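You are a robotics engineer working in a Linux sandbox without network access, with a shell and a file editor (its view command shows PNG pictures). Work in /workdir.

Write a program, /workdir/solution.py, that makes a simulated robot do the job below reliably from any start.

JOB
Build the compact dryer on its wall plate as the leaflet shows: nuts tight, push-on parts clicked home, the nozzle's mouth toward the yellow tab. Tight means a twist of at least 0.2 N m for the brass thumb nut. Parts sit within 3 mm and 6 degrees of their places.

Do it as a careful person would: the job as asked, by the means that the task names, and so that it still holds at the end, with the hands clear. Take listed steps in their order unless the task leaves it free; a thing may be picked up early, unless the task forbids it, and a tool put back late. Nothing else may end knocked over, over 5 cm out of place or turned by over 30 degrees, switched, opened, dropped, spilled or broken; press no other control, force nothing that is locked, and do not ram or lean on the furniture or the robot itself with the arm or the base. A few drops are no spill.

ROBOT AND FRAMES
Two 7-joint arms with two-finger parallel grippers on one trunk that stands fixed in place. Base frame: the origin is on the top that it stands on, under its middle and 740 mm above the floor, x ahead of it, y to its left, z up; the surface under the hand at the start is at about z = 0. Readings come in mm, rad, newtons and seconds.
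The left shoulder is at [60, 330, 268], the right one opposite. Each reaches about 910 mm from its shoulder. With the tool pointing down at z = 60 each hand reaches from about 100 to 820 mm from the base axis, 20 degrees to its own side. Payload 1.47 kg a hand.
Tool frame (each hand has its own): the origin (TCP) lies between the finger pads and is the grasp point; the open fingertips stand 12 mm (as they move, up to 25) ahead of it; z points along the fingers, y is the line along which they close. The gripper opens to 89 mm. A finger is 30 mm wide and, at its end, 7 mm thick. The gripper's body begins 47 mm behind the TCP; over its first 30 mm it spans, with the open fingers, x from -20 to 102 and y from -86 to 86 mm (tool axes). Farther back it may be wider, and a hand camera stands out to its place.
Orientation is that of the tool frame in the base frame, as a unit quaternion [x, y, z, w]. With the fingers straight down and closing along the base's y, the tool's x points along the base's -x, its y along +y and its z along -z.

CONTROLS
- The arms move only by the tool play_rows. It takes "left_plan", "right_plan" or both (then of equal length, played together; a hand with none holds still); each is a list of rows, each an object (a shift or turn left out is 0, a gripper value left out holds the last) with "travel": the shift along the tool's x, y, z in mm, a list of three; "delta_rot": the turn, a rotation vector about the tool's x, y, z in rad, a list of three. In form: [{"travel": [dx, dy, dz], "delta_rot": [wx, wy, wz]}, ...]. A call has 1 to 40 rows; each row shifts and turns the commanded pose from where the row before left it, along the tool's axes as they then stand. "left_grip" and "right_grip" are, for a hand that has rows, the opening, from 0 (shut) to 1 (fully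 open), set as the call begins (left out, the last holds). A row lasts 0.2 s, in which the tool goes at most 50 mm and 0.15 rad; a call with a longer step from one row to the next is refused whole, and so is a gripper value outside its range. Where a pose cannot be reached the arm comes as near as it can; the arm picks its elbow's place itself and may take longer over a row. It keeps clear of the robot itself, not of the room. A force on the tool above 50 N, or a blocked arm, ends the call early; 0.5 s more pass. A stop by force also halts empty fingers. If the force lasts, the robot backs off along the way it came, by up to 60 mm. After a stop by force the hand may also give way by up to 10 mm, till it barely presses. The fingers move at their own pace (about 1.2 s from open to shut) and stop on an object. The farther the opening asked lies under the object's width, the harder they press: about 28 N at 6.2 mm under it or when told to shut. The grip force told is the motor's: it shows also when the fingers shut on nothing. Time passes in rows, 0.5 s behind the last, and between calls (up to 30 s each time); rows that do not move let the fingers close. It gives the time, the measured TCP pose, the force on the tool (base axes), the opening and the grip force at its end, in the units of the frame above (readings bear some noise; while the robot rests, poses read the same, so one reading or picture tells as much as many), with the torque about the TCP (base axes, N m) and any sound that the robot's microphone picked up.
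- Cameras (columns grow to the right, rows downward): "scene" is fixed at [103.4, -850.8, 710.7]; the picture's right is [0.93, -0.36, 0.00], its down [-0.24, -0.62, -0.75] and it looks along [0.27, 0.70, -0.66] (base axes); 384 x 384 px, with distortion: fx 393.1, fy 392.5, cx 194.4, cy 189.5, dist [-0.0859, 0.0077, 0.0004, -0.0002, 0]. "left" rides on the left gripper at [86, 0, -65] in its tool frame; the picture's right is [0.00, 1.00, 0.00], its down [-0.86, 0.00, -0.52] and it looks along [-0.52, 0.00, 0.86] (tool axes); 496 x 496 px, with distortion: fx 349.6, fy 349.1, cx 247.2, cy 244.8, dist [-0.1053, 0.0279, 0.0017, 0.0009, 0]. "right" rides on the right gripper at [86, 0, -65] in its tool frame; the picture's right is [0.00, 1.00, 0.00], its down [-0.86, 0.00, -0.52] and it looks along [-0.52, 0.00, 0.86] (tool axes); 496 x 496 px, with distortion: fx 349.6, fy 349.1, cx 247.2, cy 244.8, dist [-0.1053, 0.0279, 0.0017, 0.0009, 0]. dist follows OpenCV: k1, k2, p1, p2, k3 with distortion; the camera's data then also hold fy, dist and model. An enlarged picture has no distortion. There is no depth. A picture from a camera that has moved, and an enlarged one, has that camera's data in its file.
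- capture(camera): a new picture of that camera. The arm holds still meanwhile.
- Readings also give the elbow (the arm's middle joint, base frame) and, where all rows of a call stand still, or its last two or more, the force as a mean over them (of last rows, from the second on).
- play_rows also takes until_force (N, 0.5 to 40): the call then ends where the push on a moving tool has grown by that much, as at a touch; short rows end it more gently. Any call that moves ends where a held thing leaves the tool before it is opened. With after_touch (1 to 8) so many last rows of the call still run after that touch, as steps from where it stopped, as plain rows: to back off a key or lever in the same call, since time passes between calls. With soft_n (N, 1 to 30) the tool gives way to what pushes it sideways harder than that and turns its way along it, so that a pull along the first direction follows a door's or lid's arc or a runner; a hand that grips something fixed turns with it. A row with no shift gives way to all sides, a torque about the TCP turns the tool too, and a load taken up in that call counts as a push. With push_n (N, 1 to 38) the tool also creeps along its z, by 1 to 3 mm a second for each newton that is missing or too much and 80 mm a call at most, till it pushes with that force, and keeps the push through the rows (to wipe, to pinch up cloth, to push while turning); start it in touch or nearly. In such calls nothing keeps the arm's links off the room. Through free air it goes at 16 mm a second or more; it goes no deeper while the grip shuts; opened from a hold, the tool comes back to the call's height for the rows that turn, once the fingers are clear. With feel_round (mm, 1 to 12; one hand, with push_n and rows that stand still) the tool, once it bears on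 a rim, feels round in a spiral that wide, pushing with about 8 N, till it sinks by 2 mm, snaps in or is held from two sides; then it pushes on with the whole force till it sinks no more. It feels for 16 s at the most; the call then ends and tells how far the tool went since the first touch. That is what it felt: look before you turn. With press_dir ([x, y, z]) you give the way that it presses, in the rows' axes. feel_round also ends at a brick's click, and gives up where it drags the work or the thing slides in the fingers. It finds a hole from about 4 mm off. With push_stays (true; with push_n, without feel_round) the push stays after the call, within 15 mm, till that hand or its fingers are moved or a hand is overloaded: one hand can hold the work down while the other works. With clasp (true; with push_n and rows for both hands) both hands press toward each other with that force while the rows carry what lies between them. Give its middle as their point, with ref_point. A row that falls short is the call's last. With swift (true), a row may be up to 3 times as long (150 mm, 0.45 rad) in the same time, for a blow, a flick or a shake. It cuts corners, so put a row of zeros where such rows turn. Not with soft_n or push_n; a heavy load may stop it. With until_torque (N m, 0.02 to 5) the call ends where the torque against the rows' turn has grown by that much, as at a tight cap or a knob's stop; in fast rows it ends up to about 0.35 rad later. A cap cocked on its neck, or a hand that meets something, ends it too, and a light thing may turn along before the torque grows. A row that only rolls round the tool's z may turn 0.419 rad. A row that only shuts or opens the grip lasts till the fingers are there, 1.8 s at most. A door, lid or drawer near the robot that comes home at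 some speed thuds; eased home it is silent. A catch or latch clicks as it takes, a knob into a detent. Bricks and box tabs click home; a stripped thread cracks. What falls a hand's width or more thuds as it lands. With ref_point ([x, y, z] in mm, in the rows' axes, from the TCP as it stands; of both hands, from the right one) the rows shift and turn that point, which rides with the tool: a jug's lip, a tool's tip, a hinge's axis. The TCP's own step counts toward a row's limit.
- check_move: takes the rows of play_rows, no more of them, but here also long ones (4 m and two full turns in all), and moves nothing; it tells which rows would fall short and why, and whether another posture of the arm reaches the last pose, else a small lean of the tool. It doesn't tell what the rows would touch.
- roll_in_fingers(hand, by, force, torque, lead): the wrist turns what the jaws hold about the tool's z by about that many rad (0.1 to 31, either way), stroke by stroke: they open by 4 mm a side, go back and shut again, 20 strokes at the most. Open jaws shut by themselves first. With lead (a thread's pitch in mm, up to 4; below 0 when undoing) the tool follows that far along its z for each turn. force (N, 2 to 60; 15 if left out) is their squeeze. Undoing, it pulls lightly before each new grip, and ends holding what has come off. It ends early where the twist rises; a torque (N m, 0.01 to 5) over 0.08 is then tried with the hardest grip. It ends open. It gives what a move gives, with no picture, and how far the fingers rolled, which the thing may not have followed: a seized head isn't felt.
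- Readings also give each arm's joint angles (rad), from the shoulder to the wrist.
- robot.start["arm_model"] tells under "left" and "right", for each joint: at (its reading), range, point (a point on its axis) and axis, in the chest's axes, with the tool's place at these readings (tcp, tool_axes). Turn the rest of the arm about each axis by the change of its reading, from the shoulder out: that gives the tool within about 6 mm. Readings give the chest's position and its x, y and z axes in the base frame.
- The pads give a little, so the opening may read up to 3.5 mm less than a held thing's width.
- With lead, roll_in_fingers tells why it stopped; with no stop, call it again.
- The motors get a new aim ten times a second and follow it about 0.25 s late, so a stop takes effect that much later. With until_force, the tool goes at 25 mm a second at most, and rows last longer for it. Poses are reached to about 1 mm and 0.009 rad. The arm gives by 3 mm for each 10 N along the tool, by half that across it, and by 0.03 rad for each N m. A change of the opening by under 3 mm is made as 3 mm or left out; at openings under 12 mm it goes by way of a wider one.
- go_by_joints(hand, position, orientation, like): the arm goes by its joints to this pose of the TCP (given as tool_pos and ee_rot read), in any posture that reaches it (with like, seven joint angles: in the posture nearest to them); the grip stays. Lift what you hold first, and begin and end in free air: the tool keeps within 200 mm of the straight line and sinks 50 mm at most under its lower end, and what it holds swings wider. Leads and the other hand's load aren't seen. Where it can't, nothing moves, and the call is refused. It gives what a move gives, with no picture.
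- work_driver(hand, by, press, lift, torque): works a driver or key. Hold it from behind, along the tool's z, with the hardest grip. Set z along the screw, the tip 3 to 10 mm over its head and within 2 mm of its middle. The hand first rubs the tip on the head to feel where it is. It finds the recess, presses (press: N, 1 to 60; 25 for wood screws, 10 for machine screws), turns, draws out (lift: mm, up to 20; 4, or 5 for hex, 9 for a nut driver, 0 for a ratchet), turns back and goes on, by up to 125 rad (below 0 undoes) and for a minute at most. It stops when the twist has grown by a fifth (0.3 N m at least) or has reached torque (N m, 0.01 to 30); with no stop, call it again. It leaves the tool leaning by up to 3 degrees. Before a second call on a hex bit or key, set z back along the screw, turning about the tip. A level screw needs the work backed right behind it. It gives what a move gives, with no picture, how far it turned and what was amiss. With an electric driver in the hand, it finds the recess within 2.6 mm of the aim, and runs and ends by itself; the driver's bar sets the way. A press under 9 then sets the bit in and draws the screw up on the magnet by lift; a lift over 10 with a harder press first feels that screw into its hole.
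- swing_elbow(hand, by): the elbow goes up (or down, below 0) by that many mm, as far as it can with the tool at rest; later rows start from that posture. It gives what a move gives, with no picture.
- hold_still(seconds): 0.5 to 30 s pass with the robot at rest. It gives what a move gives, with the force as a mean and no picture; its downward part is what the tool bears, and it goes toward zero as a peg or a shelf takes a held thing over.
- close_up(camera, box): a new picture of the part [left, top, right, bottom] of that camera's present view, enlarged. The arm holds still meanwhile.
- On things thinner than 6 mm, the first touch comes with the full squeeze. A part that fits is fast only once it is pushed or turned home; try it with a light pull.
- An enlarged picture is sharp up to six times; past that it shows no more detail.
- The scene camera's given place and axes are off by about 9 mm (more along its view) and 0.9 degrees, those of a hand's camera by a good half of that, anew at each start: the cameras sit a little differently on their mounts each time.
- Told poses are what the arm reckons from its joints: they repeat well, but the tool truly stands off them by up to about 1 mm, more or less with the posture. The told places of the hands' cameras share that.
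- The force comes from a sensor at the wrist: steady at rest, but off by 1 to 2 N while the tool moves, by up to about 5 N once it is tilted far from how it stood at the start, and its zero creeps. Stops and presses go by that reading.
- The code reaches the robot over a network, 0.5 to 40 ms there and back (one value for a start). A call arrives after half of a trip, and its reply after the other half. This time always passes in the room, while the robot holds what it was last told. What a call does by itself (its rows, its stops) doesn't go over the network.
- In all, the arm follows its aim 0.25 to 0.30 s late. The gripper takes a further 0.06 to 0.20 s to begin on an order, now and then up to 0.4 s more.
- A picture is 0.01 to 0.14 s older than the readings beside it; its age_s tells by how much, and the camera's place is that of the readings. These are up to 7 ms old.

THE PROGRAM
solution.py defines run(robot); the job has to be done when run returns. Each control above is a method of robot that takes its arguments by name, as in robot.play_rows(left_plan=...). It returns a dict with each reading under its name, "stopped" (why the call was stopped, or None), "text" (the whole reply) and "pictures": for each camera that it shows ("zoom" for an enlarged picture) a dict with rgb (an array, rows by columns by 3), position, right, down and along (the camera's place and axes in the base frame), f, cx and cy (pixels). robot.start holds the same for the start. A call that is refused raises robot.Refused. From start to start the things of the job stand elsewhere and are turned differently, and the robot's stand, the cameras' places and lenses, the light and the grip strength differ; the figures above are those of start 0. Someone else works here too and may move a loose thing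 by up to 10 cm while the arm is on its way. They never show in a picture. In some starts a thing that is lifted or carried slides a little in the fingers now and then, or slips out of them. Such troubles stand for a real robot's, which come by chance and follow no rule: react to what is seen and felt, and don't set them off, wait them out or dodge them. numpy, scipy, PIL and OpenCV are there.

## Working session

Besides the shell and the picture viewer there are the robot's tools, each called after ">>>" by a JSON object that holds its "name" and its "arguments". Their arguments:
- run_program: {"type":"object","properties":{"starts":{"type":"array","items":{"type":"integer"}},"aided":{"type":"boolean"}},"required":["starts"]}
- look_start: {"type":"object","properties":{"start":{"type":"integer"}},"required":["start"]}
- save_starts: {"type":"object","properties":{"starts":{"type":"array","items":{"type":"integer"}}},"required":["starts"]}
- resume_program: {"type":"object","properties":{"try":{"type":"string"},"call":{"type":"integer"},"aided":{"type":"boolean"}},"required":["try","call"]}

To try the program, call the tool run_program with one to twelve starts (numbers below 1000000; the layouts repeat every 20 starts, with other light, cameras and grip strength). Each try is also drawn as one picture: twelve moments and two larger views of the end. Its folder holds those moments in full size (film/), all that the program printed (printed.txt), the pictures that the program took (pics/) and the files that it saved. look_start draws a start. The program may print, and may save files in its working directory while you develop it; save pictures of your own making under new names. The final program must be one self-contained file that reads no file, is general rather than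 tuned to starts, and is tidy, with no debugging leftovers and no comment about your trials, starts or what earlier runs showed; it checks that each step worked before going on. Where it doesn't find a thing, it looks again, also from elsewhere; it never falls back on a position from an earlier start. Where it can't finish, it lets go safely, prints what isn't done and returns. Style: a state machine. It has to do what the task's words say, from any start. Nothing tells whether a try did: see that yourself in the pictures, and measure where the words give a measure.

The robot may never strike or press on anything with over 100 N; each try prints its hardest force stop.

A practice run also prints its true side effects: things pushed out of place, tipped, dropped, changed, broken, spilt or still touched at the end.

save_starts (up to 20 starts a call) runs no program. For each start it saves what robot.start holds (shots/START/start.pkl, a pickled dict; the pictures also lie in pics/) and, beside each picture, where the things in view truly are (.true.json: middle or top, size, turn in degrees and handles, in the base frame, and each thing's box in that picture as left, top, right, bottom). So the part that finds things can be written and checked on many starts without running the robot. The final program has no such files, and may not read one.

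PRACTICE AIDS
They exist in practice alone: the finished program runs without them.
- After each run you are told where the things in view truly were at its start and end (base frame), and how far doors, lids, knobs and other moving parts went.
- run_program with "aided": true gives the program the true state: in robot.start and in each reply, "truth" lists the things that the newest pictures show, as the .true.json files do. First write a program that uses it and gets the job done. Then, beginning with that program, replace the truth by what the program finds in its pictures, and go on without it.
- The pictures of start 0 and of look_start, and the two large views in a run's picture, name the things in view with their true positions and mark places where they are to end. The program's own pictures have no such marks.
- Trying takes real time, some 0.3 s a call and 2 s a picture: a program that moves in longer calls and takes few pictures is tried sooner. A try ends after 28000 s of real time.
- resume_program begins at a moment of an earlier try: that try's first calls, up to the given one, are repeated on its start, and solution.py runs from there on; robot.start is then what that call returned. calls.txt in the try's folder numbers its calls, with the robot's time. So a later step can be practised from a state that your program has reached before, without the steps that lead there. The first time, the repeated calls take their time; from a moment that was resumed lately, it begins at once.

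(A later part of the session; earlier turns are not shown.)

```bash
cd /workdir; cat src/h_job.py | head -330
```

```text
# ---------------------------------------------------------------------------
# What is known of the table, and how the hands look at it
# ---------------------------------------------------------------------------

SURVEY_HEIGHT = 520
SURVEY_SPOTS = [(340, 165), (340, -165), (340, 495), (340, -495), (200, 0), (500, 330), (500, -330), (480, 0),
                (220, 560), (220, -560), (480, 600), (480, -600), (230, 200), (230, -200)]
# How far the station reaches to each side of the plate, and how far from its target a hunt looks.
STATION_LEFT, STATION_RIGHT = 460, 550
CLOSE_HUNT, WIDE_HUNT = 20, 125


class Workplace:
    """The two arms, of which one works while the other waits aside, and the things on the table."""

    def __init__(self, robot):
        self.arms = [Arm(robot, side) for side in ("left", "right")]
        self.body = Thing("robot", robot_shape([arm.chain.base for arm in self.arms]))
        self.body.pose = np.eye(4)
        self.plate, self.leaflet = Assembly("wall plate", plate_shape()), Thing("leaflet", leaflet_shape())
        self.parts = dryer_parts()
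        self.bare = set()
        self.plate_seen_by = None

    def things(self, *ignored):
        return [(thing.shape, thing.pose) for thing in (self.body, self.plate, self.leaflet, *self.parts)
                if thing.pose is not None and thing not in ignored]

    def room(self, *ignored):
        return Room(self.things(*ignored))

    def missing(self, surety=0.0):
        """The loose parts whose place isn't known, or not that surely."""
        return [part for part in self.parts if not part.fitted and (part.pose is None or part.surety < surety)]

    def free_spots(self, part):
        """Bare spots of the table within easy reach, those with the most room for the part first."""
        room, middle, rated = self.room(part), self.plate.pose[:3, 3], []
        distances = cv2.distanceTransform(np.uint8(room.heights(2) < 2), cv2.DIST_L2, 3)
        for cell in self.bare:
            spot = np.array([*cell, 0.0])
            reach = min(np.linalg.norm(spot[:2] - arm.chain.base) for arm in self.arms)
            if 170 < spot[0] < 480 and reach > 255 and np.linalg.norm(spot - middle) < 400:
                space = distances[tuple((spot[:2] - Room.CORNER).astype(int))]
                rated.append((min(space, 130) - 0.1 * np.linalg.norm(spot - middle), space, spot))
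        spots = []
        for _, space, spot in sorted(rated, key=lambda entry: -entry[0]):
            if space > 50 and len(spots) < 10 and all(np.linalg.norm(spot - other) > 60 for other in spots):
                spots.append(spot)
        return spots

    def travel(self, arm, goal, room, then=()):
        """Bring an empty hand to the goal, the other one out of its way first. Tells whether that could be done."""
        poses = arm.route(arm.aim, goal, room, arm.hull())
        if poses is None:
            return False
        if arm is not self.arm and not self.arm.parked:
            self.park()
        self.arm = arm
        return arm.travel(poses, then)

    def park(self):
        arm = self.arm
        if not self.travel(arm, arm.chain.aside, self.room()):
            arm.move(shift(z=max(0, 300 - arm.pose[2, 3])) @ arm.pose)
            arm.unwind(arm.chain.aside)
        elif abs(arm.joints[2]) > 1:
            arm.unwind(arm.chain.aside)
        arm.parked = True

    def visit(self, target, distance, slant, rolls=(0, 60, -60, 120, -120)):
        """Bring a hand's camera to look at the target. Tells whether that could be done."""
        target, room = np.asarray(target, float), self.room()
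        effort = {arm: np.linalg.norm(target[:2] - arm.chain.base) - 120 * (arm is self.arm) for arm in self.arms}
        for arm, roll in itertools.product(sorted(self.arms, key=effort.get), rolls):
            facing = heading(target[:2] - arm.chain.base) + 180 + roll
            if self.travel(arm, viewpoint(target, distance, slant, facing), room):
                if arm.width < FULL_OPENING - 5:
                    arm.grip(FULL_OPENING)
                return True
        return False

    def overview(self):
        """A wide picture from the working hand, and its colours."""
        view = self.arm.look()
        if view.wood is None:
            view.wood = self.arm.wood = wood_colour(view)
        return view, colour_map(view)

    def close_look(self, thing, pose, margin=10):
        corners = place(pose, thing.shape.corners())
        around = brick(*zip(corners.min(0) - margin, corners.max(0) + margin))
        return self.arm.look(around, self.things(thing))

    def note_bare_table(self, view, labels):
        cells = np.array([(x, y, 0) for x in range(100, 600, 20) for y in range(-800, 801, 20)])
        pixels = view.project(cells)
        cells, pixels = cells[view.contains(pixels)], pixels[view.contains(pixels)].astype(int)
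        space = cv2.distanceTransform(np.uint8(labels == 0), cv2.DIST_L2, 3)[pixels[:, 1], pixels[:, 0]]
        self.bare.update((x, y) for x, y, _ in cells[space * view.eye[2] / view.focal > 35])

    def forget_moved_parts(self, view, labels):
        """Give up the places of the parts that should be in the picture, but where it shows bare table."""
        for part in self.parts:
            if part.pose is not None and view.contains(view.project(part.middle()), 20):
                outline = silhouette(view, [(part.shape, part.pose)])
                if np.mean(labels[outline] == 0) > 0.8:
                    log("moved?", part.name)  #DEV
                    part.last_seen, part.pose = part.middle(), None

    def look_for_parts(self, strictly):
        """Take a wide picture, and try the missing parts, resting as usual, on each patch that nothing accounts for.

        Returns the patches that are left, each as a part that it may be and its place.
        """
        view, labels = self.overview()
        self.note_bare_table(view, labels)
        self.forget_moved_parts(view, labels)
        left = []
        for spot in spots(view, labels, self.things()):
            middle = view.on_level(spot.pixel, 0.4 * min(spot.girth, 140)) * (1, 1, 0)
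            likely = [part for part in self.missing(CERTAIN) if 0.5 < spot.girth / part.girth < 1.65
                      and spot.share(part.colours) > 0.6 and spot.share(part.colours[:1]) > 0.15]
            on_station = middle[0] > 0 and -STATION_RIGHT < middle[1] - self.plate.pose[1, 3] < STATION_LEFT
            if likely and spot.stands_alone and np.linalg.norm(middle - self.plate.pose[:3, 3]) < 700:
                size = max(part.size for part in likely) * 0.7 + 10
                close = self.arm.look(middle + brick((-size, size), (-size, size), (0, 40)), self.things())
                fits = []
                for part in sorted(likely, key=lambda part: part.pose is not None):
                    pose, agreed = locate(part.shape, [close], part.rests, middle)
                    fits.append((part.belief(close, pose, agreed), pose, part))
                    show("rec", close, [(part.shape, pose)])  #DEV
                belief, pose, part = best_first(fits)[0]
                needed = PLAUSIBLE if on_station and not strictly else CERTAIN
                if belief > (needed if part.pose is None else max(needed, part.surety)):
                    part.pose, part.surety = pose, belief
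                elif on_station:
                    left += [(part, middle + 25 * Z, CLOSE_HUNT) for part in likely]
        return left

    def hiding_places(self):
        """For each lost part, the places near where it was last seen at which other things might hide it."""
        middle = place(self.plate.pose, 25 * Z)
        for part in self.missing():
            if part.last_seen is not None:
                distance = np.linalg.norm((part.last_seen - middle)[:2])
                if distance < 280:
                    yield part, middle, WIDE_HUNT
                if distance > 120:
                    yield part, part.last_seen * (1, 1, 0) + 25 * Z, WIDE_HUNT

    def look_round(self, target, box, distance):
        """Pictures of the box from above and from the two sides from which the least of the target is hidden."""
        def hidden(roll):
            facing = heading(target[:2] - self.arm.chain.base) + 180 + roll
            eye = (viewpoint(target, distance, 24, facing) @ CAMERA)[:3, 3]
            points = target + 8 * BALL + 6 * Z
            return sum(shape.hides(place(invert(at), points), place(invert(at), eye)).sum() for shape, at in self.things())

        views, rolls = [], [0, 60, -60, 120, -120]
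        for slant in (0, 24, 24):
            if self.visit(target, distance, slant, rolls):
                views.append(self.arm.look(box, self.things()))
            taken = self.arm.chain.describe(self.arm.pose)[3] if slant else np.inf
            rolls = sorted((roll for roll in range(-135, 136, 15) if abs(roll - taken) > 70),
                           key=lambda roll: hidden(roll) + abs(abs(roll) - 75) / 30)
        return views

    def hunt(self, part, target, spread):
        """Look for a part that may lie any way within spread of the target; a wide hunt leads to a close one."""
        wide = spread > CLOSE_HUNT
        reach = spread + part.size / 2
        heights = np.arange(25, self.plate.shape.corners()[:, 2].max() + part.size / 2, 55) if wide else target[2:]
        middles = [np.r_[target[:2], height] for height in heights]
        box = brick(*zip(target[:2] - reach, target[:2] + reach), (heights[0] - 25, heights[-1] + 10))
        views = self.look_round(np.mean(middles, axis=0), box, 260 + spread)
        if len(views) < 2:
            return
        if wide and np.linalg.norm((target - self.plate.pose[:3, 3])[:2]) < 50 and not part.hides_plate:
            self.sight_plate(views)
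        views = [view.searched_for(coloured(colour_map(view), part.colours), self.things()) for view in views]
        keep_hunt(self, part, views, middles, spread)  #DEV
        pose, merit = locate_anyhow(part, views, middles, spread)
        log("hunted", part.name, merit, place(pose, part.centre), pose[:3, 2], part.at_rest(pose))  #DEV
        for view in views: show("hunt", view, [(part.shape, pose)])  #DEV
        if wide and merit > 0.4:
            self.hunt(part, place(pose, part.centre), CLOSE_HUNT)
        elif merit > 0.62:
            part.pose = fit(part.shape, views, part.nearest_rest(pose))[0] if part.at_rest(pose) else pose

    def sight_plate(self, views, in_front=()):
        """Find the plate again, with all that is fitted on it, in these pictures (the widest one first)."""
        plate = self.plate
        for view in views:
            view.blockers[1:] = [*in_front, *self.things(plate, self.body, self.leaflet)]
        plate.pose = shift(z=-plate.pose[2, 3]) @ plate.pose
        pose, agreed = track(plate.shape, views, plate.pose, 4, NEARBY)
        if agreed < 0.5:
            guesses = [plate.pose @ turn(Z, yaw) for yaw in range(-10, 11)]
            ranked = best_first(scan(plate.shape, views[0], guesses, 1.2, 25))
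            fits = [track(plate.shape, views, guess, 4, 2 * NEARBY) for _, guess in ranked[:3]]
            pose, agreed = max([(pose, agreed), *fits], key=lambda entry: entry[1])
        if agreed < 0.7:
            pose, agreed = settle(plate.shape, views, (pose, agreed), NEARBY)
        log("base", agreed, (pose - plate.pose)[:3, 3], heading(pose[:3, 0]), pose[:3, 3])  #DEV
        for view in views: show("base", view, [(plate.shape, pose)])  #DEV
        self.plate_seen_by = self.arm if agreed > 0.42 else None
        if self.plate_seen_by is None:
            raise Setback("the plate is not where it was")
        plate.pose = pose


# ---------------------------------------------------------------------------
# The job, as a state machine: each state is a method that returns the next state
# ---------------------------------------------------------------------------

PATIENCE = 24
# Roll from the arm's own heading, slant and distance.
CALIBRATION_VIEWS = [(0, 10, 400), (-60, 34, 290), (-130, 18, 270), (60, 36, 340), (130, 22, 280), (90, 20, 260),
                     (-90, 20, 300), (30, 30, 280)]
NUT_TORQUE, NUT_PITCH = 0.3, 1.0
# A push-on part that is this near to its place is in its socket, resting on the catch.
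CATCH = 6.5


class Job(Workplace):
    def __init__(self, robot):
        super().__init__(robot)
        self.part, self.transfer, self.held = None, None, None
        self.failed_picks, self.uncalibrated = [], list(self.arms)
        self.patience, self.trouble = PATIENCE, None

    def run(self):
        """Each pick and each setback costs patience, and each fitted part restores it."""
        state = self.start
        while state:
            log("STATE", state.__name__, self.part and self.part.name)  #DEV
            try:
                state = state()
            except Setback as setback:
                log("SETBACK", setback)  #DEV
                self.patience, self.trouble = self.patience - 2, setback
                state = self.recover if self.patience > -8 else self.report

    # -- getting to know the table

    def start(self):
        for arm in self.arms:
            arm.move(shift(z=max(0, 380 - arm.pose[2, 3])) @ arm.pose)
        for arm in reversed(self.arms):
            arm.unwind(arm.chain.aside)
            arm.parked = True
        return self.find_plate

    def find_plate(self):
        plate = self.plate
        for spot in ([] if plate.pose is None else [plate.pose[:2, 3]]) + SURVEY_SPOTS:
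            if self.visit((*spot, 0), SURVEY_HEIGHT, 0):
                view, labels = self.overview()
                for patch in spots(view, labels, self.things(plate)):
                    if 120 < patch.girth < 260:
                        pose, agreed = locate(plate.shape, [view], [(np.eye(4), 360)], view.on_level(patch.pixel, 0))
                        log("plate", agreed, pose[:3, 3])  #DEV
                        if agreed > 0.48 and view.contains(view.project(pose[:3, 3]), 60):
                            plate.pose, self.plate_seen_by = pose, self.arm
                            return self.find_leaflet if self.leaflet.pose is None else self.calibrate_cameras
        raise Setback("the plate was not found")

    def find_leaflet(self):
        """The leaflet stands behind the plate; it is the one thing tall enough to be in a hand's way."""
        leaflet = self.leaflet
        leaflet.pose = behind = self.plate.pose @ shift(x=180)
        for aside in (0, 120, -120):
            if self.visit(place(behind, (-130, aside, 0)), SURVEY_HEIGHT, 0):
                view = self.arm.look()
                guesses = [behind @ turn(Z, yaw) for yaw in range(-12, 13)]
                pose = max(scan(leaflet.shape, view, guesses, 3.0, 110), key=lambda entry: entry[0])[1]
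                pose = fit(leaflet.shape, [view], pose, reaches=(8, 5, 3))[0]
                agreed = Match(view, leaflet.shape, pose, 5).weights.mean()
                log("leaflet", agreed, place(pose, leaflet.centre), heading(pose[:3, 0]))  #DEV
                show("leaf", view, [(leaflet.shape, pose)])  #DEV
                if agreed > 0.6:
                    leaflet.pose = pose
                    break
        return self.calibrate_cameras

    def calibrate_cameras(self):
        """Find how each hand's camera sits on its mount, from a few views of the plate."""
        middle = place(self.plate.pose, (0, 0, 20))
        around = place(self.plate.pose, brick((-108, 108), (-108, 108), (0, 30)))
        for arm in sorted(self.uncalibrated, key=lambda arm: arm is not self.arm):
            views, room = [], self.room()
            for roll, slant, distance in CALIBRATION_VIEWS:
                facing = heading(middle[:2] - arm.chain.base) + 180 + roll
                if len(views) < 5 and self.travel(arm, viewpoint(middle, distance, slant, facing), room):
                    views.append(arm.look(around))
                    if arm.wood is None:
                        self.overview()
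            if len(views) < 3:
                raise Setback(f"the {arm.side} hand can't see the plate from enough sides")
            pose, mount = calibrate(self.plate.shape, views, self.plate.pose)
            log("calibrated", arm.side, [round(agreement(self.plate.shape, [view], pose), 2) for view in views], pose[:3, 3], heading(pose[:3, 0]), mount[:3, 3], np.degrees(rotvec_of(mount)))  #DEV
            if min(agreement(self.plate.shape, [view], pose) for view in views) < 0.4:
                self.plate_seen_by = None
                raise Setback("the views of the plate don't agree")
            self.plate.pose, arm.mount = pose, mount
            self.uncalibrated.remove(arm)
        return self.survey

    def survey(self):
        """Look over the table till every part is found: first where a lost one was last seen, then everywhere."""
        if self.plate_seen_by is None:
            return self.find_plate
        if self.uncalibrated:
            return self.calibrate_cameras
        last_seen = [part.last_seen[:2] for part in self.missing() if part.last_seen is not None]
        nearest_first = sorted(SURVEY_SPOTS[:4], key=lambda spot: -spot[1] * self.arm.chain.base[1])
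        slant, roll = (0, 0) if self.patience > PATIENCE - 8 else (15, 60 - 40 * (self.patience % 4))
        strictly, hunted = bool(last_seen) or self.patience < PATIENCE - 1, []
        for spot in last_seen + nearest_first + SURVEY_SPOTS[4:]:
            sought = self.missing(CERTAIN if tuple(spot) in nearest_first else 0)
            if sought and self.visit((*spot, 0), SURVEY_HEIGHT, slant, (roll, 0, 60, -60, 120, -120)):
                for part, target, spread in [*self.look_for_parts(strictly), *self.hiding_places()]:
                    again = any(other is part and np.linalg.norm(target - there) < 30 for other, there in hunted)
                    if strictly and part.pose is None and not again and len(hunted) < 8:
                        hunted.append((part, target))
                        self.hunt(part, target, spread)
        for part in self.parts:
```

```bash
cd /workdir; cat src/h_job.py | tail -n +331
```

```text
            part.surety = 1.0
        if self.patience == PATIENCE: log("missing", [part.name for part in self.missing()]); checkpoint(self)  #DEV
        return self.choose

    # -- taking a part

    def choose(self):
        """Bring a hand over the next part of the leaflet, or over a part that is in the way of that one."""
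        self.transfer, self.patience = None, self.patience - 1
        due, *later = [part for part in self.parts if not part.fitted] or [None]
        if due is None or self.patience < 0:
            return self.finish
        self.part = due
        if due.pose is None:
            raise Setback(f"the {due.name} was not found")
        near = sorted((np.linalg.norm(place(part.pose, part.skin) - due.middle(), axis=1).min(), index)
                      for index, part in enumerate(later) if part.pose is not None)
        for part in [due] + [later[index] for distance, index in near if distance < NEAR]:
            planner = Planner(self.arms, part, self.plate.pose @ due.seat, self.room(part), self.free_spots(part))
            for transfer in itertools.islice(planner.transfers() if part is due else planner.clearings(due.middle()), 60):
                if self.approach(transfer, planner.room):
                    self.part, self.transfer = part, transfer
                    log("transfer", part.name, transfer.arm.side, transfer.final, transfer.width, transfer.opening, "pick", transfer.arm.chain.describe(part.pose @ transfer.grip), "put", transfer.arm.chain.describe(transfer.goal @ transfer.grip), transfer.goal[:3, 3])  #DEV
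                    return self.inspect
        if not self.failed_picks:
            raise Setback(f"no hand reaches the {due.name}")
        self.failed_picks.clear()
        return self.choose

    def approach(self, transfer, room):
        """Bring the hand over the part, if the whole transfer can be done. Tells whether it can."""
        arm, part = transfer.arm, transfer.part
        pick, put = part.pose @ transfer.grip, transfer.goal @ transfer.grip
        if any(arm is other and gap(pick, pose)[0] < 10 and gap(pick, pose)[1] < 25 for other, pose in self.failed_picks):
            return False
        onward = transfer.planned_route(part.pose, room)
        if onward is None:
            return False
        if transfer.final and part.hides_plate and self.plate_seen_by is not arm:
            if not self.travel(arm, shift(z=HOVER) @ put, self.room()):
                return False
            self.sight_plate([arm.look()])
        return self.travel(arm, pick @ shift(z=-HOVER), self.room(), then=[[pick], onward, [put]])

    def inspect(self):
        """See that the part is still there and lies as was thought, and just where."""
        part, before = self.part, self.part.pose
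        view = self.close_look(part, before, 15)
        pose, agreed = track(part.shape, [view], before, 5, ON_TABLE if part.at_rest(before) else ASKEW)
        if part.at_rest(before):
            fresh, fresh_agreed = locate(part.shape, [view], part.rests, part.middle() * (1, 1, 0))
            log("inspect evidence", evidence(part.shape, [view], pose), evidence(part.shape, [view], fresh), gap(pose, fresh))  #DEV
            if evidence(part.shape, [view], fresh) > evidence(part.shape, [view], pose) + 3:
                pose, agreed = fresh, fresh_agreed
        pose = part.nearest_alike(pose, before)
        distance, angle = gap(pose, before)
        log("inspect", distance, angle)  #DEV
        as_thought = distance < 8 and angle < 8
        needed = CERTAIN if not as_thought else PLAUSIBLE if self.patience > PATIENCE / 2 else DOUBTFUL
        show("insp", view, [(part.shape, pose)])  #DEV
        if part.belief(view, pose, agreed) < needed:
            self.lose_sight()
            raise Setback(f"the {part.name} is not where it was")
        part.pose = pose
        return self.grasp if as_thought else self.choose

    def grasp(self):
        arm, part, transfer = self.arm, self.part, self.transfer
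        tool = part.pose @ transfer.grip
        self.failed_picks.append((arm, tool))
        arm.move(tool @ shift(z=-40), width=transfer.opening)
        met = arm.feel(tool[:3, 3] - arm.aim[:3, 3], 6)
        view = self.close_look(part, part.pose)
        pose, agreed = max(fit(part.shape, [view], part.pose, NEARBY, (3, 2, 1.2, 0.8)),
                           track(part.shape, [view], part.pose, 3, NEARBY), key=lambda entry: entry[1])
        if met or part.belief(view, pose, agreed) < DOUBTFUL:
            show("grasp", view, [(part.shape, pose)])  #DEV
            self.lose_sight()
            raise Setback("the fingers met something on their way down" if met else f"the {part.name} has moved")
        log("grasp off", agreed, (invert(arm.pose) @ pose - invert(transfer.grip))[:3, 3])  #DEV
        transfer.origin, pose = part.pose, part.nearest_alike(pose, part.pose)
        arm.grip(max(transfer.width - 12, 0))
        if not self.holding():
            self.lose_sight()
            raise Setback(f"the fingers did not close on the {part.name}")
        self.held, part.pose = part.squared_up(invert(arm.pose) @ pose, invert(transfer.grip), transfer.width), None
        return self.try_pull if transfer.final and gap(pose, transfer.goal)[0] < 8 else self.carry

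    def holding(self):
        return -5 < self.arm.width - self.transfer.width < 2.5

    def lose_sight(self):
        self.part.last_seen, self.part.pose = self.part.middle(), None

    def try_pull(self):
        """Lift a part off the plate gently; if it is fast there already, it stays."""
        low = self.arm.aim
        if self.arm.feel(6 * Z, 5, stride=1) and self.holding():
            self.arm.move(low)
            self.part.fast = True
            return self.tighten if self.part.thread else self.release
        return self.carry

    # -- carrying it

    def carry(self):
        if not self.arm.travel(self.transfer.carrying(self.arm.aim, self.held, self.room())):
            raise Setback(f"there is no way to carry the {self.part.name}")
        return self.align if self.transfer.final else self.set_down

    def measure_hold(self):
        """See how the part sits in the fingers; returns the picture and how well it bears that out."""
        arm, part = self.arm, self.part
        if not self.holding():
            raise Setback(f"the {part.name} has slipped out of the fingers")
        view = self.close_look(part, arm.pose @ self.held, 14)
        del view.blockers[1:]
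        held, agreed = part.in_fingers(view, arm.pose, self.held)
        show("hold", view, [(part.shape, arm.pose @ held)])  #DEV
        if agreed > DOUBTFUL * part.clarity:
            self.held = held
        return view, agreed / part.clarity

    def set_down(self):
        arm, part, transfer = self.arm, self.part, self.transfer
        self.measure_hold()
        arm.move(shift(z=10) @ transfer.goal @ invert(self.held))
        arm.feel(-20 * Z, 2.5, stride=1.5)
        arm.grip(transfer.width + 16)
        part.pose, self.held = transfer.goal, None
        arm.move(arm.pose @ shift(z=-HOVER))
        return self.survey

    # -- fitting it

    def sight_seat(self, views, in_front=()):
        """Find the plate again; the part's goal follows it."""
        seat = invert(self.plate.pose) @ self.transfer.goal
        self.sight_plate(views, in_front)
        self.transfer.goal = self.plate.pose @ seat

    def align(self):
        """See the held part and what it goes on in the same pictures, and bring it right over its seat."""
        arm, part, transfer = self.arm, self.part, self.transfer
        for _ in range(3):
            view, belief = self.measure_hold()
            if belief < (PLAUSIBLE if self.patience > PATIENCE / 2 else DOUBTFUL):
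                raise Setback(f"it can't be seen how the {part.name} sits in the fingers")
            if not part.hides_plate:
                self.sight_seat([arm.look(), view], [(part.shape, arm.pose @ self.held)])
            goal = shift(z=part.entry + 4) @ transfer.goal @ invert(self.held)
            distance, angle = np.linalg.norm((goal - arm.pose)[:2, 3]), gap(goal, arm.pose)[1]
            arm.move(goal)
            if distance < 2 and angle < 2:
                break
        if part.name in OFFSET: arm.move(shift(*OFFSET[part.name]) @ goal)  #DEV
        return self.insert

    def height_over_seat(self):
        return (self.arm.pose @ self.held - self.transfer.goal)[2, 3]

    def insert(self):
        """Lower the part till it touches; where it stops short, feel round in widening circles."""
        arm, part, transfer = self.arm, self.part, self.transfer
        above, arm.heard_snap = arm.aim, False
        for radius in (0, 0.8, 1.6, 2.4, 3.2):
            if radius:
                arm.wiggle(radius, 6)
            arm.feel(-(self.height_over_seat() + 3) * Z, 4, stride=2)
            log("touch", radius, self.height_over_seat(), arm.force, (arm.pose - above)[:2, 3])  #DEV
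            if not self.holding():
                raise Setback(f"the {part.name} has slipped out of the fingers")
            if self.height_over_seat() < part.thread + (CATCH if part.click and radius else 2.8):
                return self.tighten if part.thread else self.push
        arm.move(shift(z=(above - arm.pose)[2, 3] + 4) @ arm.pose, stride=10)
        transfer.tries += 1
        if transfer.tries > 1 or part.hides_plate:
            self.plate_seen_by = None
            raise Setback(f"the {part.name} did not find its seat")
        return self.align

    def push(self):
        self.arm.feel(-(self.height_over_seat() + 9) * Z, 18 if self.part.click else 10, stride=1.5)
        self.part.fast = self.arm.heard_snap
        log("pushed", self.height_over_seat(), self.arm.force)  #DEV
        return self.release

    def tighten(self):
        """Take the nut afresh, with the wrist's axis on the stud's, and run it down till the twist is reached."""
        arm, part, transfer = self.arm, self.part, self.transfer
        upright = frame((arm.pose @ self.held)[:3, 3], transfer.goal[:3, :3])
        arm.grip(transfer.width + 10)
        part.pose, self.held = upright, None
        arm.move(upright @ transfer.grip)
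        for _ in range(5):
            arm.call("roll_in_fingers", hand=arm.side, by=31, force=15, torque=NUT_TORQUE, lead=NUT_PITCH)
            if arm.stopped:
                break
        part.fast = "torque asked" in arm.stopped
        return self.release

    def release(self):
        arm, part, transfer = self.arm, self.part, self.transfer
        arm.grip(transfer.width + 8)
        part.pose, self.held = transfer.goal, None
        arm.move(shift(z=45) @ arm.pose)
        return self.press if part.click and not part.fast else self.verify

    def press(self):
        """Push the part home with the shut fingers on its top."""
        arm, part, transfer = self.arm, self.part, self.transfer
        top = place(transfer.goal, (0, 0, part.click))
        above = frame(top + (fingertip(0) + 20) * Z, (transfer.goal @ transfer.grip)[:3, :3])
        arm.move(above)
        arm.grip(0)
        for force in (33, 40):
            arm.move(shift(z=-14) @ above)
            arm.feel(-24 * Z, force, stride=1.5)
            log("press", force, arm.pose[2, 3] - fingertip(0) - top[2])  #DEV
            if arm.heard_snap:
                break
        part.fast = arm.heard_snap
        arm.move(shift(z=10) @ above)
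        return self.verify

    def verify(self):
        """The part is fitted if it has clicked or taken the twist where it should, and is seen in its seat."""
        arm, part, transfer = self.arm, self.part, self.transfer
        arm.grip(FULL_OPENING)
        view = arm.look()
        if not part.hides_plate:
            self.sight_seat([view])
        view.blockers[1:] = self.things(part)
        pose, agreed = fit(part.shape, [view], transfer.goal, SEATED, (2.5, 1.6, 1.2, 0.8))
        loose, better = max((fit(part.shape, [view], shift(z=height) @ transfer.goal, ANYHOW, (5, 3, 2, 1.2, 0.8))
                             for height in (0, part.entry / 2, part.entry)), key=lambda entry: entry[1])
        log("verify", agreed, (pose - transfer.goal)[:3, 3], np.degrees(rotvec_of(pose @ invert(transfer.goal))), "loose", better, (loose - transfer.goal)[:3, 3], np.degrees(rotvec_of(loose @ invert(transfer.goal))), part.fast)  #DEV
        show("ver", view, [(part.shape, pose)])  #DEV
        if better > agreed + 0.15:
            pose, agreed = loose, better
        distance, angle = gap(*(at @ shift(*part.centre) for at in (part.nearest_alike(pose, transfer.goal), transfer.goal)))
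        seen_home = agreed > 0.35 and distance < 3.5 and angle < 8
        if not (part.fast if part.click else seen_home and (part.fast or not part.thread)):
            part.last_seen, part.pose = part.middle(), pose if agreed > 0.35 else None
            raise Setback(f"the {part.name} is not home")
        part.pose, part.fitted = None, True
        self.plate.take_in(part)
        self.patience, self.failed_picks = PATIENCE, []
        checkpoint(self)  #DEV
        return self.choose

    # -- when something went wrong, and the end

    def recover(self):
        """Get clear of whatever is near the fingers; a part that is still held goes back on the table."""
        arm, part = self.arm, self.part
        if self.held is not None:
            arm.grip(max(self.transfer.width - 12, 0))
            if self.holding():
                return self.put_back
            part.last_seen, self.held = place(arm.pose @ self.held, part.centre), None
            self.failed_picks.pop()
        return self.back_off

    def put_back(self):
        arm, part, transfer = self.arm, self.part, self.transfer
        here, room = arm.pose @ self.held, self.room()
        if gap(here, transfer.origin)[0] > 5 and self.patience > -4:
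            rest = part.resting(frame(axes=part.nearest_rest(here)[:3, :3]))
            goals = [shift(*spot) @ rest for spot in self.free_spots(part)]
            transfer.final = False
            for transfer.goal in [transfer.origin] + goals if part.at_rest(transfer.origin) else goals:
                if arm.travel(transfer.carrying(arm.aim, self.held, room)):
                    return self.set_down
        arm.feel(-(place(here, part.skin)[:, 2].min() + 5) * Z, 2.5)
        part.last_seen, self.held = place(arm.pose @ self.held, part.centre), None
        return self.back_off

    def back_off(self):
        """Draw the hand back the way that it points, or else up, or else up and toward its own side."""
        arm = self.arm
        if self.transfer is not None and arm.width < self.transfer.width + 6:
            arm.grip(max(arm.width, self.transfer.width) + 8)
        upright = arm.chain.compose(arm.chain.describe(arm.pose) * (1, 1, 1, 1, 0, 0) + (0, 0, 120, 0, 0, 0))
        for goal in (arm.pose @ shift(z=-HOVER), shift(z=HOVER) @ arm.pose, upright, shift(60, arm.chain.base[1] / 4) @ upright):
            if arm.pose[2, 3] < 250 and arm.can_follow([straight(arm.pose, goal)]):
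                arm.play(rows_through(arm.pose, straight(arm.pose, goal)))
                break
        return self.survey if self.patience > 0 else self.finish

    def finish(self):
        if not self.arm.parked:
            self.park()
        return self.report

    def report(self):
        undone = [part.name for part in self.parts if not part.fitted]
        print(f"Not fitted: {', '.join(undone)} ({self.trouble})." if undone else "The dryer is built.")


def run(robot):
    robot = Spy(robot)  #DEV
    job = Job(robot)
    resume(job)  #DEV
    job.run()
```

```bash
cd /workdir; cat src/f_parts.py; cat src/b_things.py
```

```text
# ---------------------------------------------------------------------------
# The parts in the leaflet's order, and the ways of holding them
# ---------------------------------------------------------------------------

ROUND = 15
FINGER_HALF_WIDTH = 15.0
# Degrees of belief that a part is where a picture seems to show it.
DOUBTFUL, PLAUSIBLE, CERTAIN = 0.5, 0.68, 0.83
# How far a fit may shift along, and turn about, each axis (mm and rad).
IN_HAND = np.array([3, 0.3, 0.15, 0.002, 0.01, 0.03])
SLIPPED = np.array([4, 0.5, 4, 0.01, 0.2, 0.1])
NEARBY = np.array([2, 2, 1, 0.001, 0.001, 0.02])
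ASKEW = np.array([2, 2, 1.5, 0.04, 0.04, 0.04])
SEATED = np.array([0.7, 0.7, 2, 0.01, 0.01, 0.03])
# Headings along which the fingers may close, the part's width there, and the height and x of the fingertips' middle.
Hold = collections.namedtuple("Hold", "ways width height x", defaults=[0])


class Thing:
    """Something on the table, with its pose as last seen (None while that is unknown)."""

    def __init__(self, name, shape):
        self.name, self.shape = name, shape
        self.pose, self.last_seen = None, None
        corners = shape.corners()
        self.centre, self.size = (corners.min(0) + corners.max(0)) / 2, np.ptp(corners, axis=0).max()

    def middle(self):
        return place(self.pose, self.centre)


class Assembly(Thing):
    """The wall plate with all that is fitted on it."""

    def take_in(self, part):
        if part.hides_plate:
            board, self.shape = self.shape.solids[:2], Shape()
            self.shape.solids = board
        self.shape.include(part.shape, part.seat)


class Part(Thing):
    """A part of the dryer.

    looks:  its colours (the first one tells it apart), the width of the widest disc that fits in its outline, and
            the share of its edges that a picture usually shows
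    period: the turn about its own axis after which it looks the same
    holds:  how the fingers may hold it for putting it in its place; spare_holds only serve to move it about
    seat:   what it goes on, its place on that, and how far above that place it first meets anything
    click:  for a push-on part, the height of the face that takes the push
    thread: for a nut, how far it has to run down its stud
    """

    def __init__(self, name, shape, looks, period, holds, seat, click=None, thread=0.0, tumbles=True, spare_holds=()):
        super().__init__(name, shape)
        (self.colours, self.girth, self.clarity), self.period = looks, period
        self.holds, self.spare_holds = [Hold(*hold) for hold in holds], [Hold(*hold) for hold in spare_holds]
        base, spot, self.entry = seat
        self.seat = shift(*spot) if base is None else base.seat @ shift(*spot)
        self.skin, self.fine_skin = skin(shape, 6.0), skin(shape, 2.5)
        hull = ConvexHull(shape.corners())
        self.levers, self.facets = self.fine_skin.mean(0) - hull.points[hull.vertices], -hull.equations[:, :3]
        self.falls = {}
        tilts = [(np.eye(4), period)]
        if tumbles:
            tilts += [(turn(X, 90), 360), (turn(Y, 90), 360)][:1 if period == ROUND else 2] + [(turn(X, 180), period)]
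        self.rests = [(self.resting(tilt), 5 if turns == ROUND else turns) for tilt, turns in tilts]
        self.click, self.thread = click, thread
        self.hides_plate = self.girth > 150
        self.fitted, self.fast, self.surety = False, False, 1.0

    def resting(self, tilt):
        corners = place(tilt, self.shape.corners())
        return shift(*-(corners.min(0) + corners.max(0))[:2] / 2, -corners[:, 2].min()) @ tilt

    def settled(self, up):
        """The direction in the part that points up once it has come to rest, if this one does as it is let go."""
        round_about = spin(Z * np.radians(heading(up) - ROUND / 2 if self.period == ROUND else 0))
        up = up @ round_about
        key = tuple(up.round(2))
        if key not in self.falls:
            for _ in range(120):
                lever = self.levers[(self.levers @ up).argmax()]
                up = unit(up - 0.03 * unit(lever - (lever @ up) * up))
            self.falls[key] = self.facets[(self.facets @ up).argmax()]
        return round_about @ self.falls[key]

    def nearest_rest(self, pose):
        """The pose in which it comes to rest on the table from this one."""
        rest = self.resting(tipping(pose[:3, :3] @ self.settled(pose[2, :3]), Z) @ frame(axes=pose[:3, :3]))
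        return shift(*place(pose - rest, self.centre) * (1, 1, 0)) @ rest

    def at_rest(self, pose):
        distance, angle = gap(pose, self.nearest_rest(pose))
        return distance < 3 and angle < 4

    def nearest_alike(self, pose, other):
        """Of the poses in which the part looks as it does in the first, the one nearest to the other."""
        if self.period == ROUND:
            return pose @ turn(Z, heading((invert(pose) @ other)[:3, 0]))
        return min((pose @ turn(Z, yaw) for yaw in range(0, 360, self.period)), key=lambda alike: gap(alike, other)[1])

    def squared_up(self, seen, planned, width):
        """Its pose in the tool's frame once the pads have shut on it, from that pose as seen before and as planned."""
        on_round = self.period == 360 and not any(len(hold.ways) == 1 and hold.width == width for hold in self.holds)
        slack = [Y, planned[:3, 2]] if on_round else [Y]
        turned = sum(axis * (axis @ rotvec_of(seen @ invert(planned))) for axis in slack)
        pinch = place(invert(planned), 15 * Z)
        held = frame(axes=spin(turned)) @ planned
        return shift(*place(seen, pinch) * (1, 0, 1) - place(held, pinch)) @ held

    def belief(self, view, pose, agreed):
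        """How well the picture bears out that the part is at this pose, its edges agreeing that well; 1 is usual."""
        tinted = colour_agreement(view, coloured(colour_map(view), self.colours), self.shape, pose)
        log("shows", self.name, agreed / self.clarity + 0.3 * (tinted - 0.7), agreed, tinted, place(pose, self.centre), pose[2, 2])  #DEV
        return agreed / self.clarity + 0.3 * (tinted - 0.7)

    def in_fingers(self, view, tool, held):
        """Its pose in the fingers of a tool, from a picture and that pose as last known, and its edges' agreement."""
        shape, start, axes = self.shape, tool @ held, tool[:3, :3]
        firm, agreed = fit(shape, [view], start, IN_HAND, (3, 2, 1.2, 0.8, 0.6), axes)
        pads, rolls = tool @ shift(z=12), range(-10, 11, 2) if self.period == 360 else [0]
        slides = [pads @ shift(z=z) @ turn(Y, tilt) @ turn(Z, roll) @ invert(pads) @ start
                  for z in range(-4, 17, 2) for tilt in range(-21, 22, 3) for roll in rolls]
        guesses = [start] + [slide for _, slide in best_first(scan(shape, view, slides, 0.8, 7))[:16]]
        loose, better = max((fit(shape, [view], guess, SLIPPED, (3, 2, 1.2, 0.8, 0.6), axes) for guess in guesses),
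                            key=lambda entry: evidence(shape, [view], entry[0]))
        for tag, p, a in (("firm", firm, agreed), ("loose", loose, better)):  #DEV
            log("hold", tag, a, (invert(tool) @ p)[:3, 3] - held[:3, 3], np.degrees(rotvec_of(invert(tool) @ p @ invert(held))))  #DEV
        distance, angle = gap(firm, loose)
        if better > agreed + 0.08 and (distance > 2 or angle > 2):
            log("SLIPPED")  #DEV
            return invert(tool) @ loose, better
        return invert(tool) @ firm, agreed

    @staticmethod
    def top_grips(holds):
        """The tool's poses in the part's frame for these holds, each with the width between the pads."""
        return [(shift(x, 0, height + fingertip(width)) @ turn(Z, way + side) @ DOWN, width)
                for ways, width, height, x in holds for way in ways for side in (0, 180)]

    def pinches(self, up):
        """Lines along which the fingers can close on the part while up (in its axes) points up.

        Each comes with the directions in the part that may point up once it is put down.
        """
        level = X if self.period == 180 or abs(up[2]) > 0.999 else unit(np.cross(Z, up))
        for way in range(0, 360, 90 if self.period == 180 else 15):
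            across = spin(Z * np.radians(way)) @ level
            yield across, [Z, np.cross(Z, across), np.cross(across, Z), -Z]
        if self.period < 360:
            for across in (Z, -Z):
                yield across, [X, Y, -X, -Y] if self.period == 180 else [np.cross(level, Z)]

    def grip(self, across, along, ups, aside, short):
        """A grip across the part and its width there, or None unless the pads would bear on it right opposite.

        It is as deep as the table allows with each of ups (in the part's axes) pointing up, or so much short of that.
        """
        axes = np.array([np.cross(across, along), across, along]).T
        tip = self.centre * Z + 10 * along + aside * axes[:, 0]
        for up in ups:
            lowest = tip @ up - FINGER_HALF_WIDTH * abs(axes[:, 0] @ up) - (self.skin @ up).min()
            tip = tip + max(0.0, 3.0 - lowest) * unit(up - (up @ across) * across)
        tip = tip - short * along
        local = (self.fine_skin - tip) @ axes
        in_line = local[np.abs(local[:, 0]) < FINGER_HALF_WIDTH]
        padded = in_line[in_line[:, 2] < -2]
        if len(padded) < 20 or local[:, 2].min() < -62:
            return None
        low, high = padded[:, 1].min(), padded[:, 1].max()
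        if not np.ptp(in_line[:, 1]) - 0.5 < high - low < FULL_OPENING - 10:
            return None
        touched = [padded[np.abs(padded[:, 1] - side) < 0.6, ::2] for side in (low, high)]
        if np.linalg.norm(touched[0][:, None] - touched[1], axis=2).min() > 3:
            return None
        return frame(tip, axes) @ shift(0, (low + high) / 2, -fingertip(high - low)), high - low


def dryer_parts():
    """The parts in the order in which they are fitted."""
    along_x, along_y, every_way = (90,), (0,), range(0, 180, 15)
    fuse = Part("fuse carrier", fuse_shape(), (["red"], 26, 0.9), 180,
                [(along_x, 26, 15), (along_y, 14, 15)], (None, (-50, 62, PLATE_TOP), 12), click=32)
    terminal = Part("terminal block", terminal_shape(), (["green"], 28, 0.85), 180,
                    [(along_x, 16, 13), (along_y, 32, 13)], (None, (-60, -60, PLATE_TOP), 10), click=28)
    timer = Part("timer", timer_shape(), (["blue"], 36, 0.82), 180,
                 [(along_x, 36, 22), (along_y, 28, 22)], (None, (48, -68, PLATE_TOP), 12), click=42)
    motor = Part("motor", motor_shape(), (["pale", "dark", "brown"], 46, 0.78), ROUND,
                 [(every_way, 46, 19.5)], (None, (36, 22, PLATE_TOP), 16))
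    capacitor = Part("capacitor", capacitor_shape(), (["pale", "dark"], 27, 0.82), ROUND,
                     [(every_way, 27, 30)], (None, (-12, -66, PLATE_TOP), 18))
    fan = Part("fan", fan_shape(), (["orange", "red", "brown"], 56, 0.72), ROUND,
               [(every_way, 56, 4)], (motor, (0, 0, 38), 15), click=15.6)
    housing = Part("fan housing", housing_shape(), (["dark", "pale"], 68, 0.7), 360,
                   [(every_way, 41, 48), ((45, 55, 65), 69, 22)], (None, (36, 22, POST_TOP - 42.4), 40), tumbles=False)
    nuts = [Part("thumb nut", nut_shape(), (["yellow"], 25, 0.85), ROUND,
                 [(every_way, 24.8, 8)], (None, (*stud, POST_TOP + 3.5), 12), thread=6.2) for stud in STUDS]
    heater = Part("heater", heater_shape(), (["brown", "pale", "dark"], 40, 0.75), ROUND,
                  [(every_way, 40, 55)], (None, (-48, 0, PLATE_TOP), 14), click=78)
    air_filter = Part("air filter", filter_shape(), (["yellow"], 53, 0.72), ROUND,
                      [(every_way, 53, 4)], (housing, (0, 0, 46), 15), click=18)
    cover = Part("cover", cover_shape(), (["pale"], 175, 0.68), 360, [((80, 90, 100), 46, 99, COLLAR[0])],
                 (None, (0, 0, PLATE_TOP), 88), click=COVER_TOP, tumbles=False)
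    button = Part("button cap", button_shape(), (["teal"], 28, 0.82), ROUND,
                  [(every_way, 28, 10)], (cover, (*BEZEL, 98), 8), click=18.4)
    nozzle = Part("nozzle", nozzle_shape(), (["pale", "dark"], 46, 0.62), 360,
                  [(along_x, 64.3, 12, -5.1)], (cover, (*COLLAR, COVER_TOP), 16), click=42, tumbles=False,
                  spare_holds=[(range(-30, 31, 10), 54, 12)])
    return [fuse, terminal, timer, motor, capacitor, fan, housing, *nuts, heater, air_filter, cover, button, nozzle]

# ---------------------------------------------------------------------------
# The things. Each has its origin under its middle, z up, and x away from the yellow tab once it is fitted.
# ---------------------------------------------------------------------------

PLATE_TOP = 4.0
STUDS = ((36, -32), (36, 76))
POST_TOP, STUD_TOP = 66.6, 82.0


def plate_shape():
    shape = Shape(3.0)
    shape.prism([rectangle(184, 204, z) for z in (0, PLATE_TOP)])
    shape.prism([rectangle(16, 60, z, (-100, 0)) for z in (0, PLATE_TOP - 0.4)])
    for at, outer, inner, top in (((-48, 0), 24.5, 21, 18), ((36, 22), 26.9, 24, 19.9), ((-12, -66), 17, 14.2, 21.9)):
        shape.lathe([(outer, PLATE_TOP), (outer, top)], at, bore=inner)
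        shape.ring(inner, PLATE_TOP, at)
        shape.ring(inner + 0.6, top - 0.6, at)
    for at, length, width, top in (((48, -68), 43, 35, 16), ((-60, -60), 23, 39, 14), ((-50, 62), 33, 21, 16)):
        hole = [rectangle(length - 5.8, width - 5.8, z, at) for z in (PLATE_TOP, top + 1)]
        shape.prism([rectangle(length, width, z, at) for z in (PLATE_TOP, top)], np.vstack(hole))
        shape.loop(hole[0])
    for at in STUDS:
        shape.lathe([(6, PLATE_TOP), (6, POST_TOP)], at)
        shape.lathe([(3, POST_TOP), (3, STUD_TOP - 1), (2, STUD_TOP)], at, rings=[2])
    for side in (-1, 1):
        shape.solids.append(Solid(brick((80 * side, 84 * side), (-39, 51), (PLATE_TOP, 18))))
        shape.solids.append(Solid(brick((-29, 15), (90 * side, 94 * side), (PLATE_TOP, 18))))
    return shape


def block_shape(length, width, height):
    shape = Shape(1.5)
    shape.prism([rectangle(length - 2.4, width - 2.4, 0), rectangle(length, width, 2), rectangle(length, width, height)])
    return shape


def panel(x, ys, zs):
    return np.array([[x, ys[i], zs[j]] for i, j in ((0, 0), (1, 0), (1, 1), (0, 1))], float)


def fuse_shape():
    shape = block_shape(26, 14, 32)
    shape.loop(rectangle(18, 6.2, 32.1))
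    return shape


def terminal_shape():
    shape = block_shape(16, 32, 28)
    for y in (-10, 0, 10):
        shape.ring(3.1, 28.1, (0, y))
    return shape


def timer_shape():
    shape = block_shape(36, 28, 42)
    shape.ring(8, 42.1)
    for x in (-18.1, 18.1):
        shape.loop(panel(x, (-12, 12), (20, 36)))
    return shape


def motor_shape():
    shape = Shape(1.5)
    shape.lathe([(21.5, 0), (23, 1.5), (23, 34.4), (21.5, 35.9)], rings=[1, 2, 3])
    shape.lathe([(6, 35.9), (6, 37.2)], rings=[1])
    shape.lathe([(3, 37.2), (3, 52), (2, 53)], rings=[2])
    for radius, z in ((23, 17.5), (23, 29.5), (18.8, 35.9), (11.1, 35.9)):
        shape.ring(radius, z)
    return shape


def capacitor_shape():
    shape = Shape(1.5)
    shape.lathe([(12.4, 0), (13.5, 1.1), (13.5, 50.9), (12.4, 52)], rings=[1, 2])
    for radius, z in ((13.5, 42), (13.5, 47.9), (10.8, 52.1)):
        shape.ring(radius, z)
    return shape


def fan_shape():
    shape = Shape(1.5)
    shape.lathe([(28, 0), (28, 21.6)], bore=22.4)
    shape.lathe([(8, 2), (8, 15.6)], rings=[1])
    shape.lathe([(27.5, 0), (27.5, 2.2)], rings=[])
    for radius, z in ((22.4, 21.6), (28, 2.2), (28, 20.2), (3.35, 15.6)):
        shape.ring(radius, z)
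    return shape


def housing_shape():
    shape = Shape(1.8)
    shape.lathe([(34.45, 0), (34.45, 44.4), (33, 45.8)], rings=[0, 1])
    shape.lathe([(20.5, 46), (20.5, 58.8), (19.5, 59.8)], bore=17, rings=[0, 1])
    shape.ring(17.05, 59.8)
    shape.prism([rectangle(28, 29.7, z, (-43, -17.1)) for z in (1, 32.4)])
    for side in (-1, 1):
        shape.lathe([(9.5, 42.3), (9.5, 45.7)], (0, 54 * side), bore=4.1)
        shape.solids.append(Solid(brick((-8, 8), (30 * side, 49 * side), (42.3, 45.9))))
        for z in (42.3, 45.8):
            shape.ring(4.1, z, (0, 54 * side))
            for x in (-8, 8):
                shape.line((x, 35 * side, z), (x, 48 * side, z))
    return shape


def nut_shape():
    shape = Shape(1.0)
    shape.lathe([(7.6, 0), (7.6, 8.9)], rings=[0])
    shape.lathe([(12.4, 8.9), (12.4, 18.8), (11.5, 19.8)], rings=[0, 2])
    shape.ring(3.4, 19.8)
    return shape


def heater_shape():
    shape = Shape(1.5)
    shape.lathe([(18.4, 0), (20, 1.6), (20, 78)], rings=[1, 2])
    shape.ring(20, 16)
    shape.ring(17, 78)
    return shape


def filter_shape():
    shape = Shape(1.5)
    shape.lathe([(26.45, 0), (26.45, 18)])
    for radius in (5, 10, 15, 20):
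        shape.ring(radius, 18)
    return shape


COVER_TOP = 96.3
COLLAR, BEZEL = (-48, 0), (-48, 56.7)


def cover_shape():
    shape = Shape(3.0)
    corners = [np.vstack([circle(radius, z, corner[:2], 12) for corner in rectangle(159, 179, 0)])
               for radius, z in ((8, 0), (8, COVER_TOP - 4), (5.5, COVER_TOP - 0.5))]
    shape.solids.append(Solid(np.vstack(corners)))
    for z, inset in ((0, 0), (COVER_TOP - 2.6, 0.65)):
        for side in (-1, 1):
            shape.line((side * (87.5 - inset), -86, z), (side * (87.5 - inset), 86, z))
            shape.line((-76, side * (97.5 - inset), z), (76, side * (97.5 - inset), z))
    for slot in range(7):
        outline = rectangle(2.8, 65.7, COVER_TOP - 0.25, (15.3 + 7 * slot, 22.1))
        for side, shape.spacing in enumerate((0.6, 5.0, 0.6, 5.0)):
            shape.line(outline[side - 4], outline[side - 3])
    shape.spacing = 1.2
    shape.lathe([(22.95, COVER_TOP), (22.95, 110.5), (21.8, 111.8)], COLLAR, bore=18.7, rings=[0, 1])
    shape.lathe([(15.25, COVER_TOP), (15.25, 105.7)], BEZEL, bore=10.5, rings=[1])
    for radius, z, at in ((18.7, 111.8, COLLAR), (18.6, 96.4, COLLAR), (11.75, 105.7, BEZEL), (10.25, 104.1, BEZEL)):
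        shape.ring(radius, z, at)
    return shape


def button_shape():
    shape = Shape(1.0)
    shape.lathe([(9.5, 0), (9.5, 7.9)], rings=[0])
    shape.lathe([(14, 7.9), (14, 16.4), (12, 18.4)])
    return shape


def nozzle_shape():
    shape = Shape(1.5)
    shape.lathe([(27.05, 0), (27.05, 17.4), (26.9, 26), (23, 36.8), (12, 41), (1, 42)], rings=[0, 1, 3])
    shape.solids.append(Solid(brick((-37, -10), (-17.2, 17.2), (20, 35.7))))
    shape.spacing = 1.0
    shape.line((-36.4, -15, 36), (-36.4, 15, 36))
    for side in (-1, 1):
        shape.line((-35, 17.15 * side, 36), (-17, 17.15 * side, 36))
    shape.spacing = 2.0
    for y in range(-12, 13, 6):
        shape.loop(panel(-37.3, (y - 2.1, y + 2.1), (21.7, 34.9)))
    return shape


def leaflet_shape():
    """The leaflet on its stand and the wall behind it, with the origin at the middle of the leaflet's foot."""
    shape = Shape(8.0)
    shape.loop(np.array([[0, -210, 0], [0, 210, 0], [153, 210, 265], [153, -210, 265]], float))
    for x in range(0, 150, 10):
        shape.solids.append(Solid(brick((x + 3, 195), (-210, 210), (0, min(1.73 * (x + 3), 265)))))
    shape.solids.append(Solid(brick((185, 400), (-1000, 1000), (0, 600))))
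    return shape


def robot_shape(bases):
    """The trunk and the upright parts of the arms, in the base frame."""
    shape = Shape()
    shape.solids += [Solid(np.vstack([circle(54, z) for z in (0, 100)])), Solid(brick((-60, 68), (-48, 48), (100, 140))),
                     Solid(brick((-60, 20), (-25, 25), (140, 300)))]
    for base in bases:
        shape.solids += [Solid(np.vstack([circle(66, z, base) for z in (0, 14)])),
                         Solid(np.vstack([circle(58, z, base) for z in (0, 240)]))]
    return shape


def fingertip(width):
    """How far the fingertips stand ahead of the tool's origin at this opening."""
    return np.interp(width, (0, 22, 44.5, 66.3, 88.7), (24.5, 25.2, 23.4, 19.4, 12.2))


def gripper_shape(width):
    """The fingers and the body that they stand on, in the tool's frame."""
    shape, tip, pad = Shape(), fingertip(width), width / 2
    for side in (-1, 1):
        link = [(pad + 3, tip - 42), (pad + 19, tip - 42), (pad + 49, tip - 66), (pad + 44, tip - 84), (20, -90)]
        shape.solids += [Solid(brick((-15, 15), (side * pad, side * (pad + 7.5)), (tip - 11, tip))),
                         Solid(brick((-15, 15), (side * pad, side * (pad + 15)), (tip - 48, tip - 11))),
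                         Solid([(x, side * y, z) for x in (-10, 10) for y, z in link])]
    shape.solids.append(Solid(np.vstack([rectangle(40, 104, -46), rectangle(76, 104, -145)])))
    return shape


def wrist_shape():
    """The camera and the rest of the hand, in the tool's frame."""
    shape, camera = Shape(), [(109, -85), (98, -67), (72, -83), (84, -101)]
    shape.solids += [Solid(np.vstack([circle(40, z, count=10) for z in (-145, -290)])),
                     Solid(brick((-12, 12), (-57, 57), (-180, -152))),
                     Solid(brick((-60, -30), (-18, 18), (-122, -81))),
                     Solid([(x, y, z) for y in (-16, 16) for x, z in camera]),
                     Solid([(x, y, z) for y in (-6, 6) for x, z in ((80, -88), (80, -102), (35, -112), (35, -130))])]
    return shape


def skin(shape, spacing):
    """Points all over the shape's solids, about that far apart."""
    points = []
    for solid in shape.solids:
        for a, b, c in solid.corners[ConvexHull(solid.corners).simplices]:
            steps = int(max(np.linalg.norm(a - b), np.linalg.norm(b - c), np.linalg.norm(c - a)) / spacing) + 1
            shares = np.array([(i, j, steps - i - j) for i in range(steps + 1) for j in range(steps + 1 - i)]) / steps
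            points.append(shares @ (a, b, c))
    points = np.vstack(points)
    return np.vstack([shape.corners(), points[np.unique((points / spacing).round(), axis=0, return_index=True)[1]]])
```

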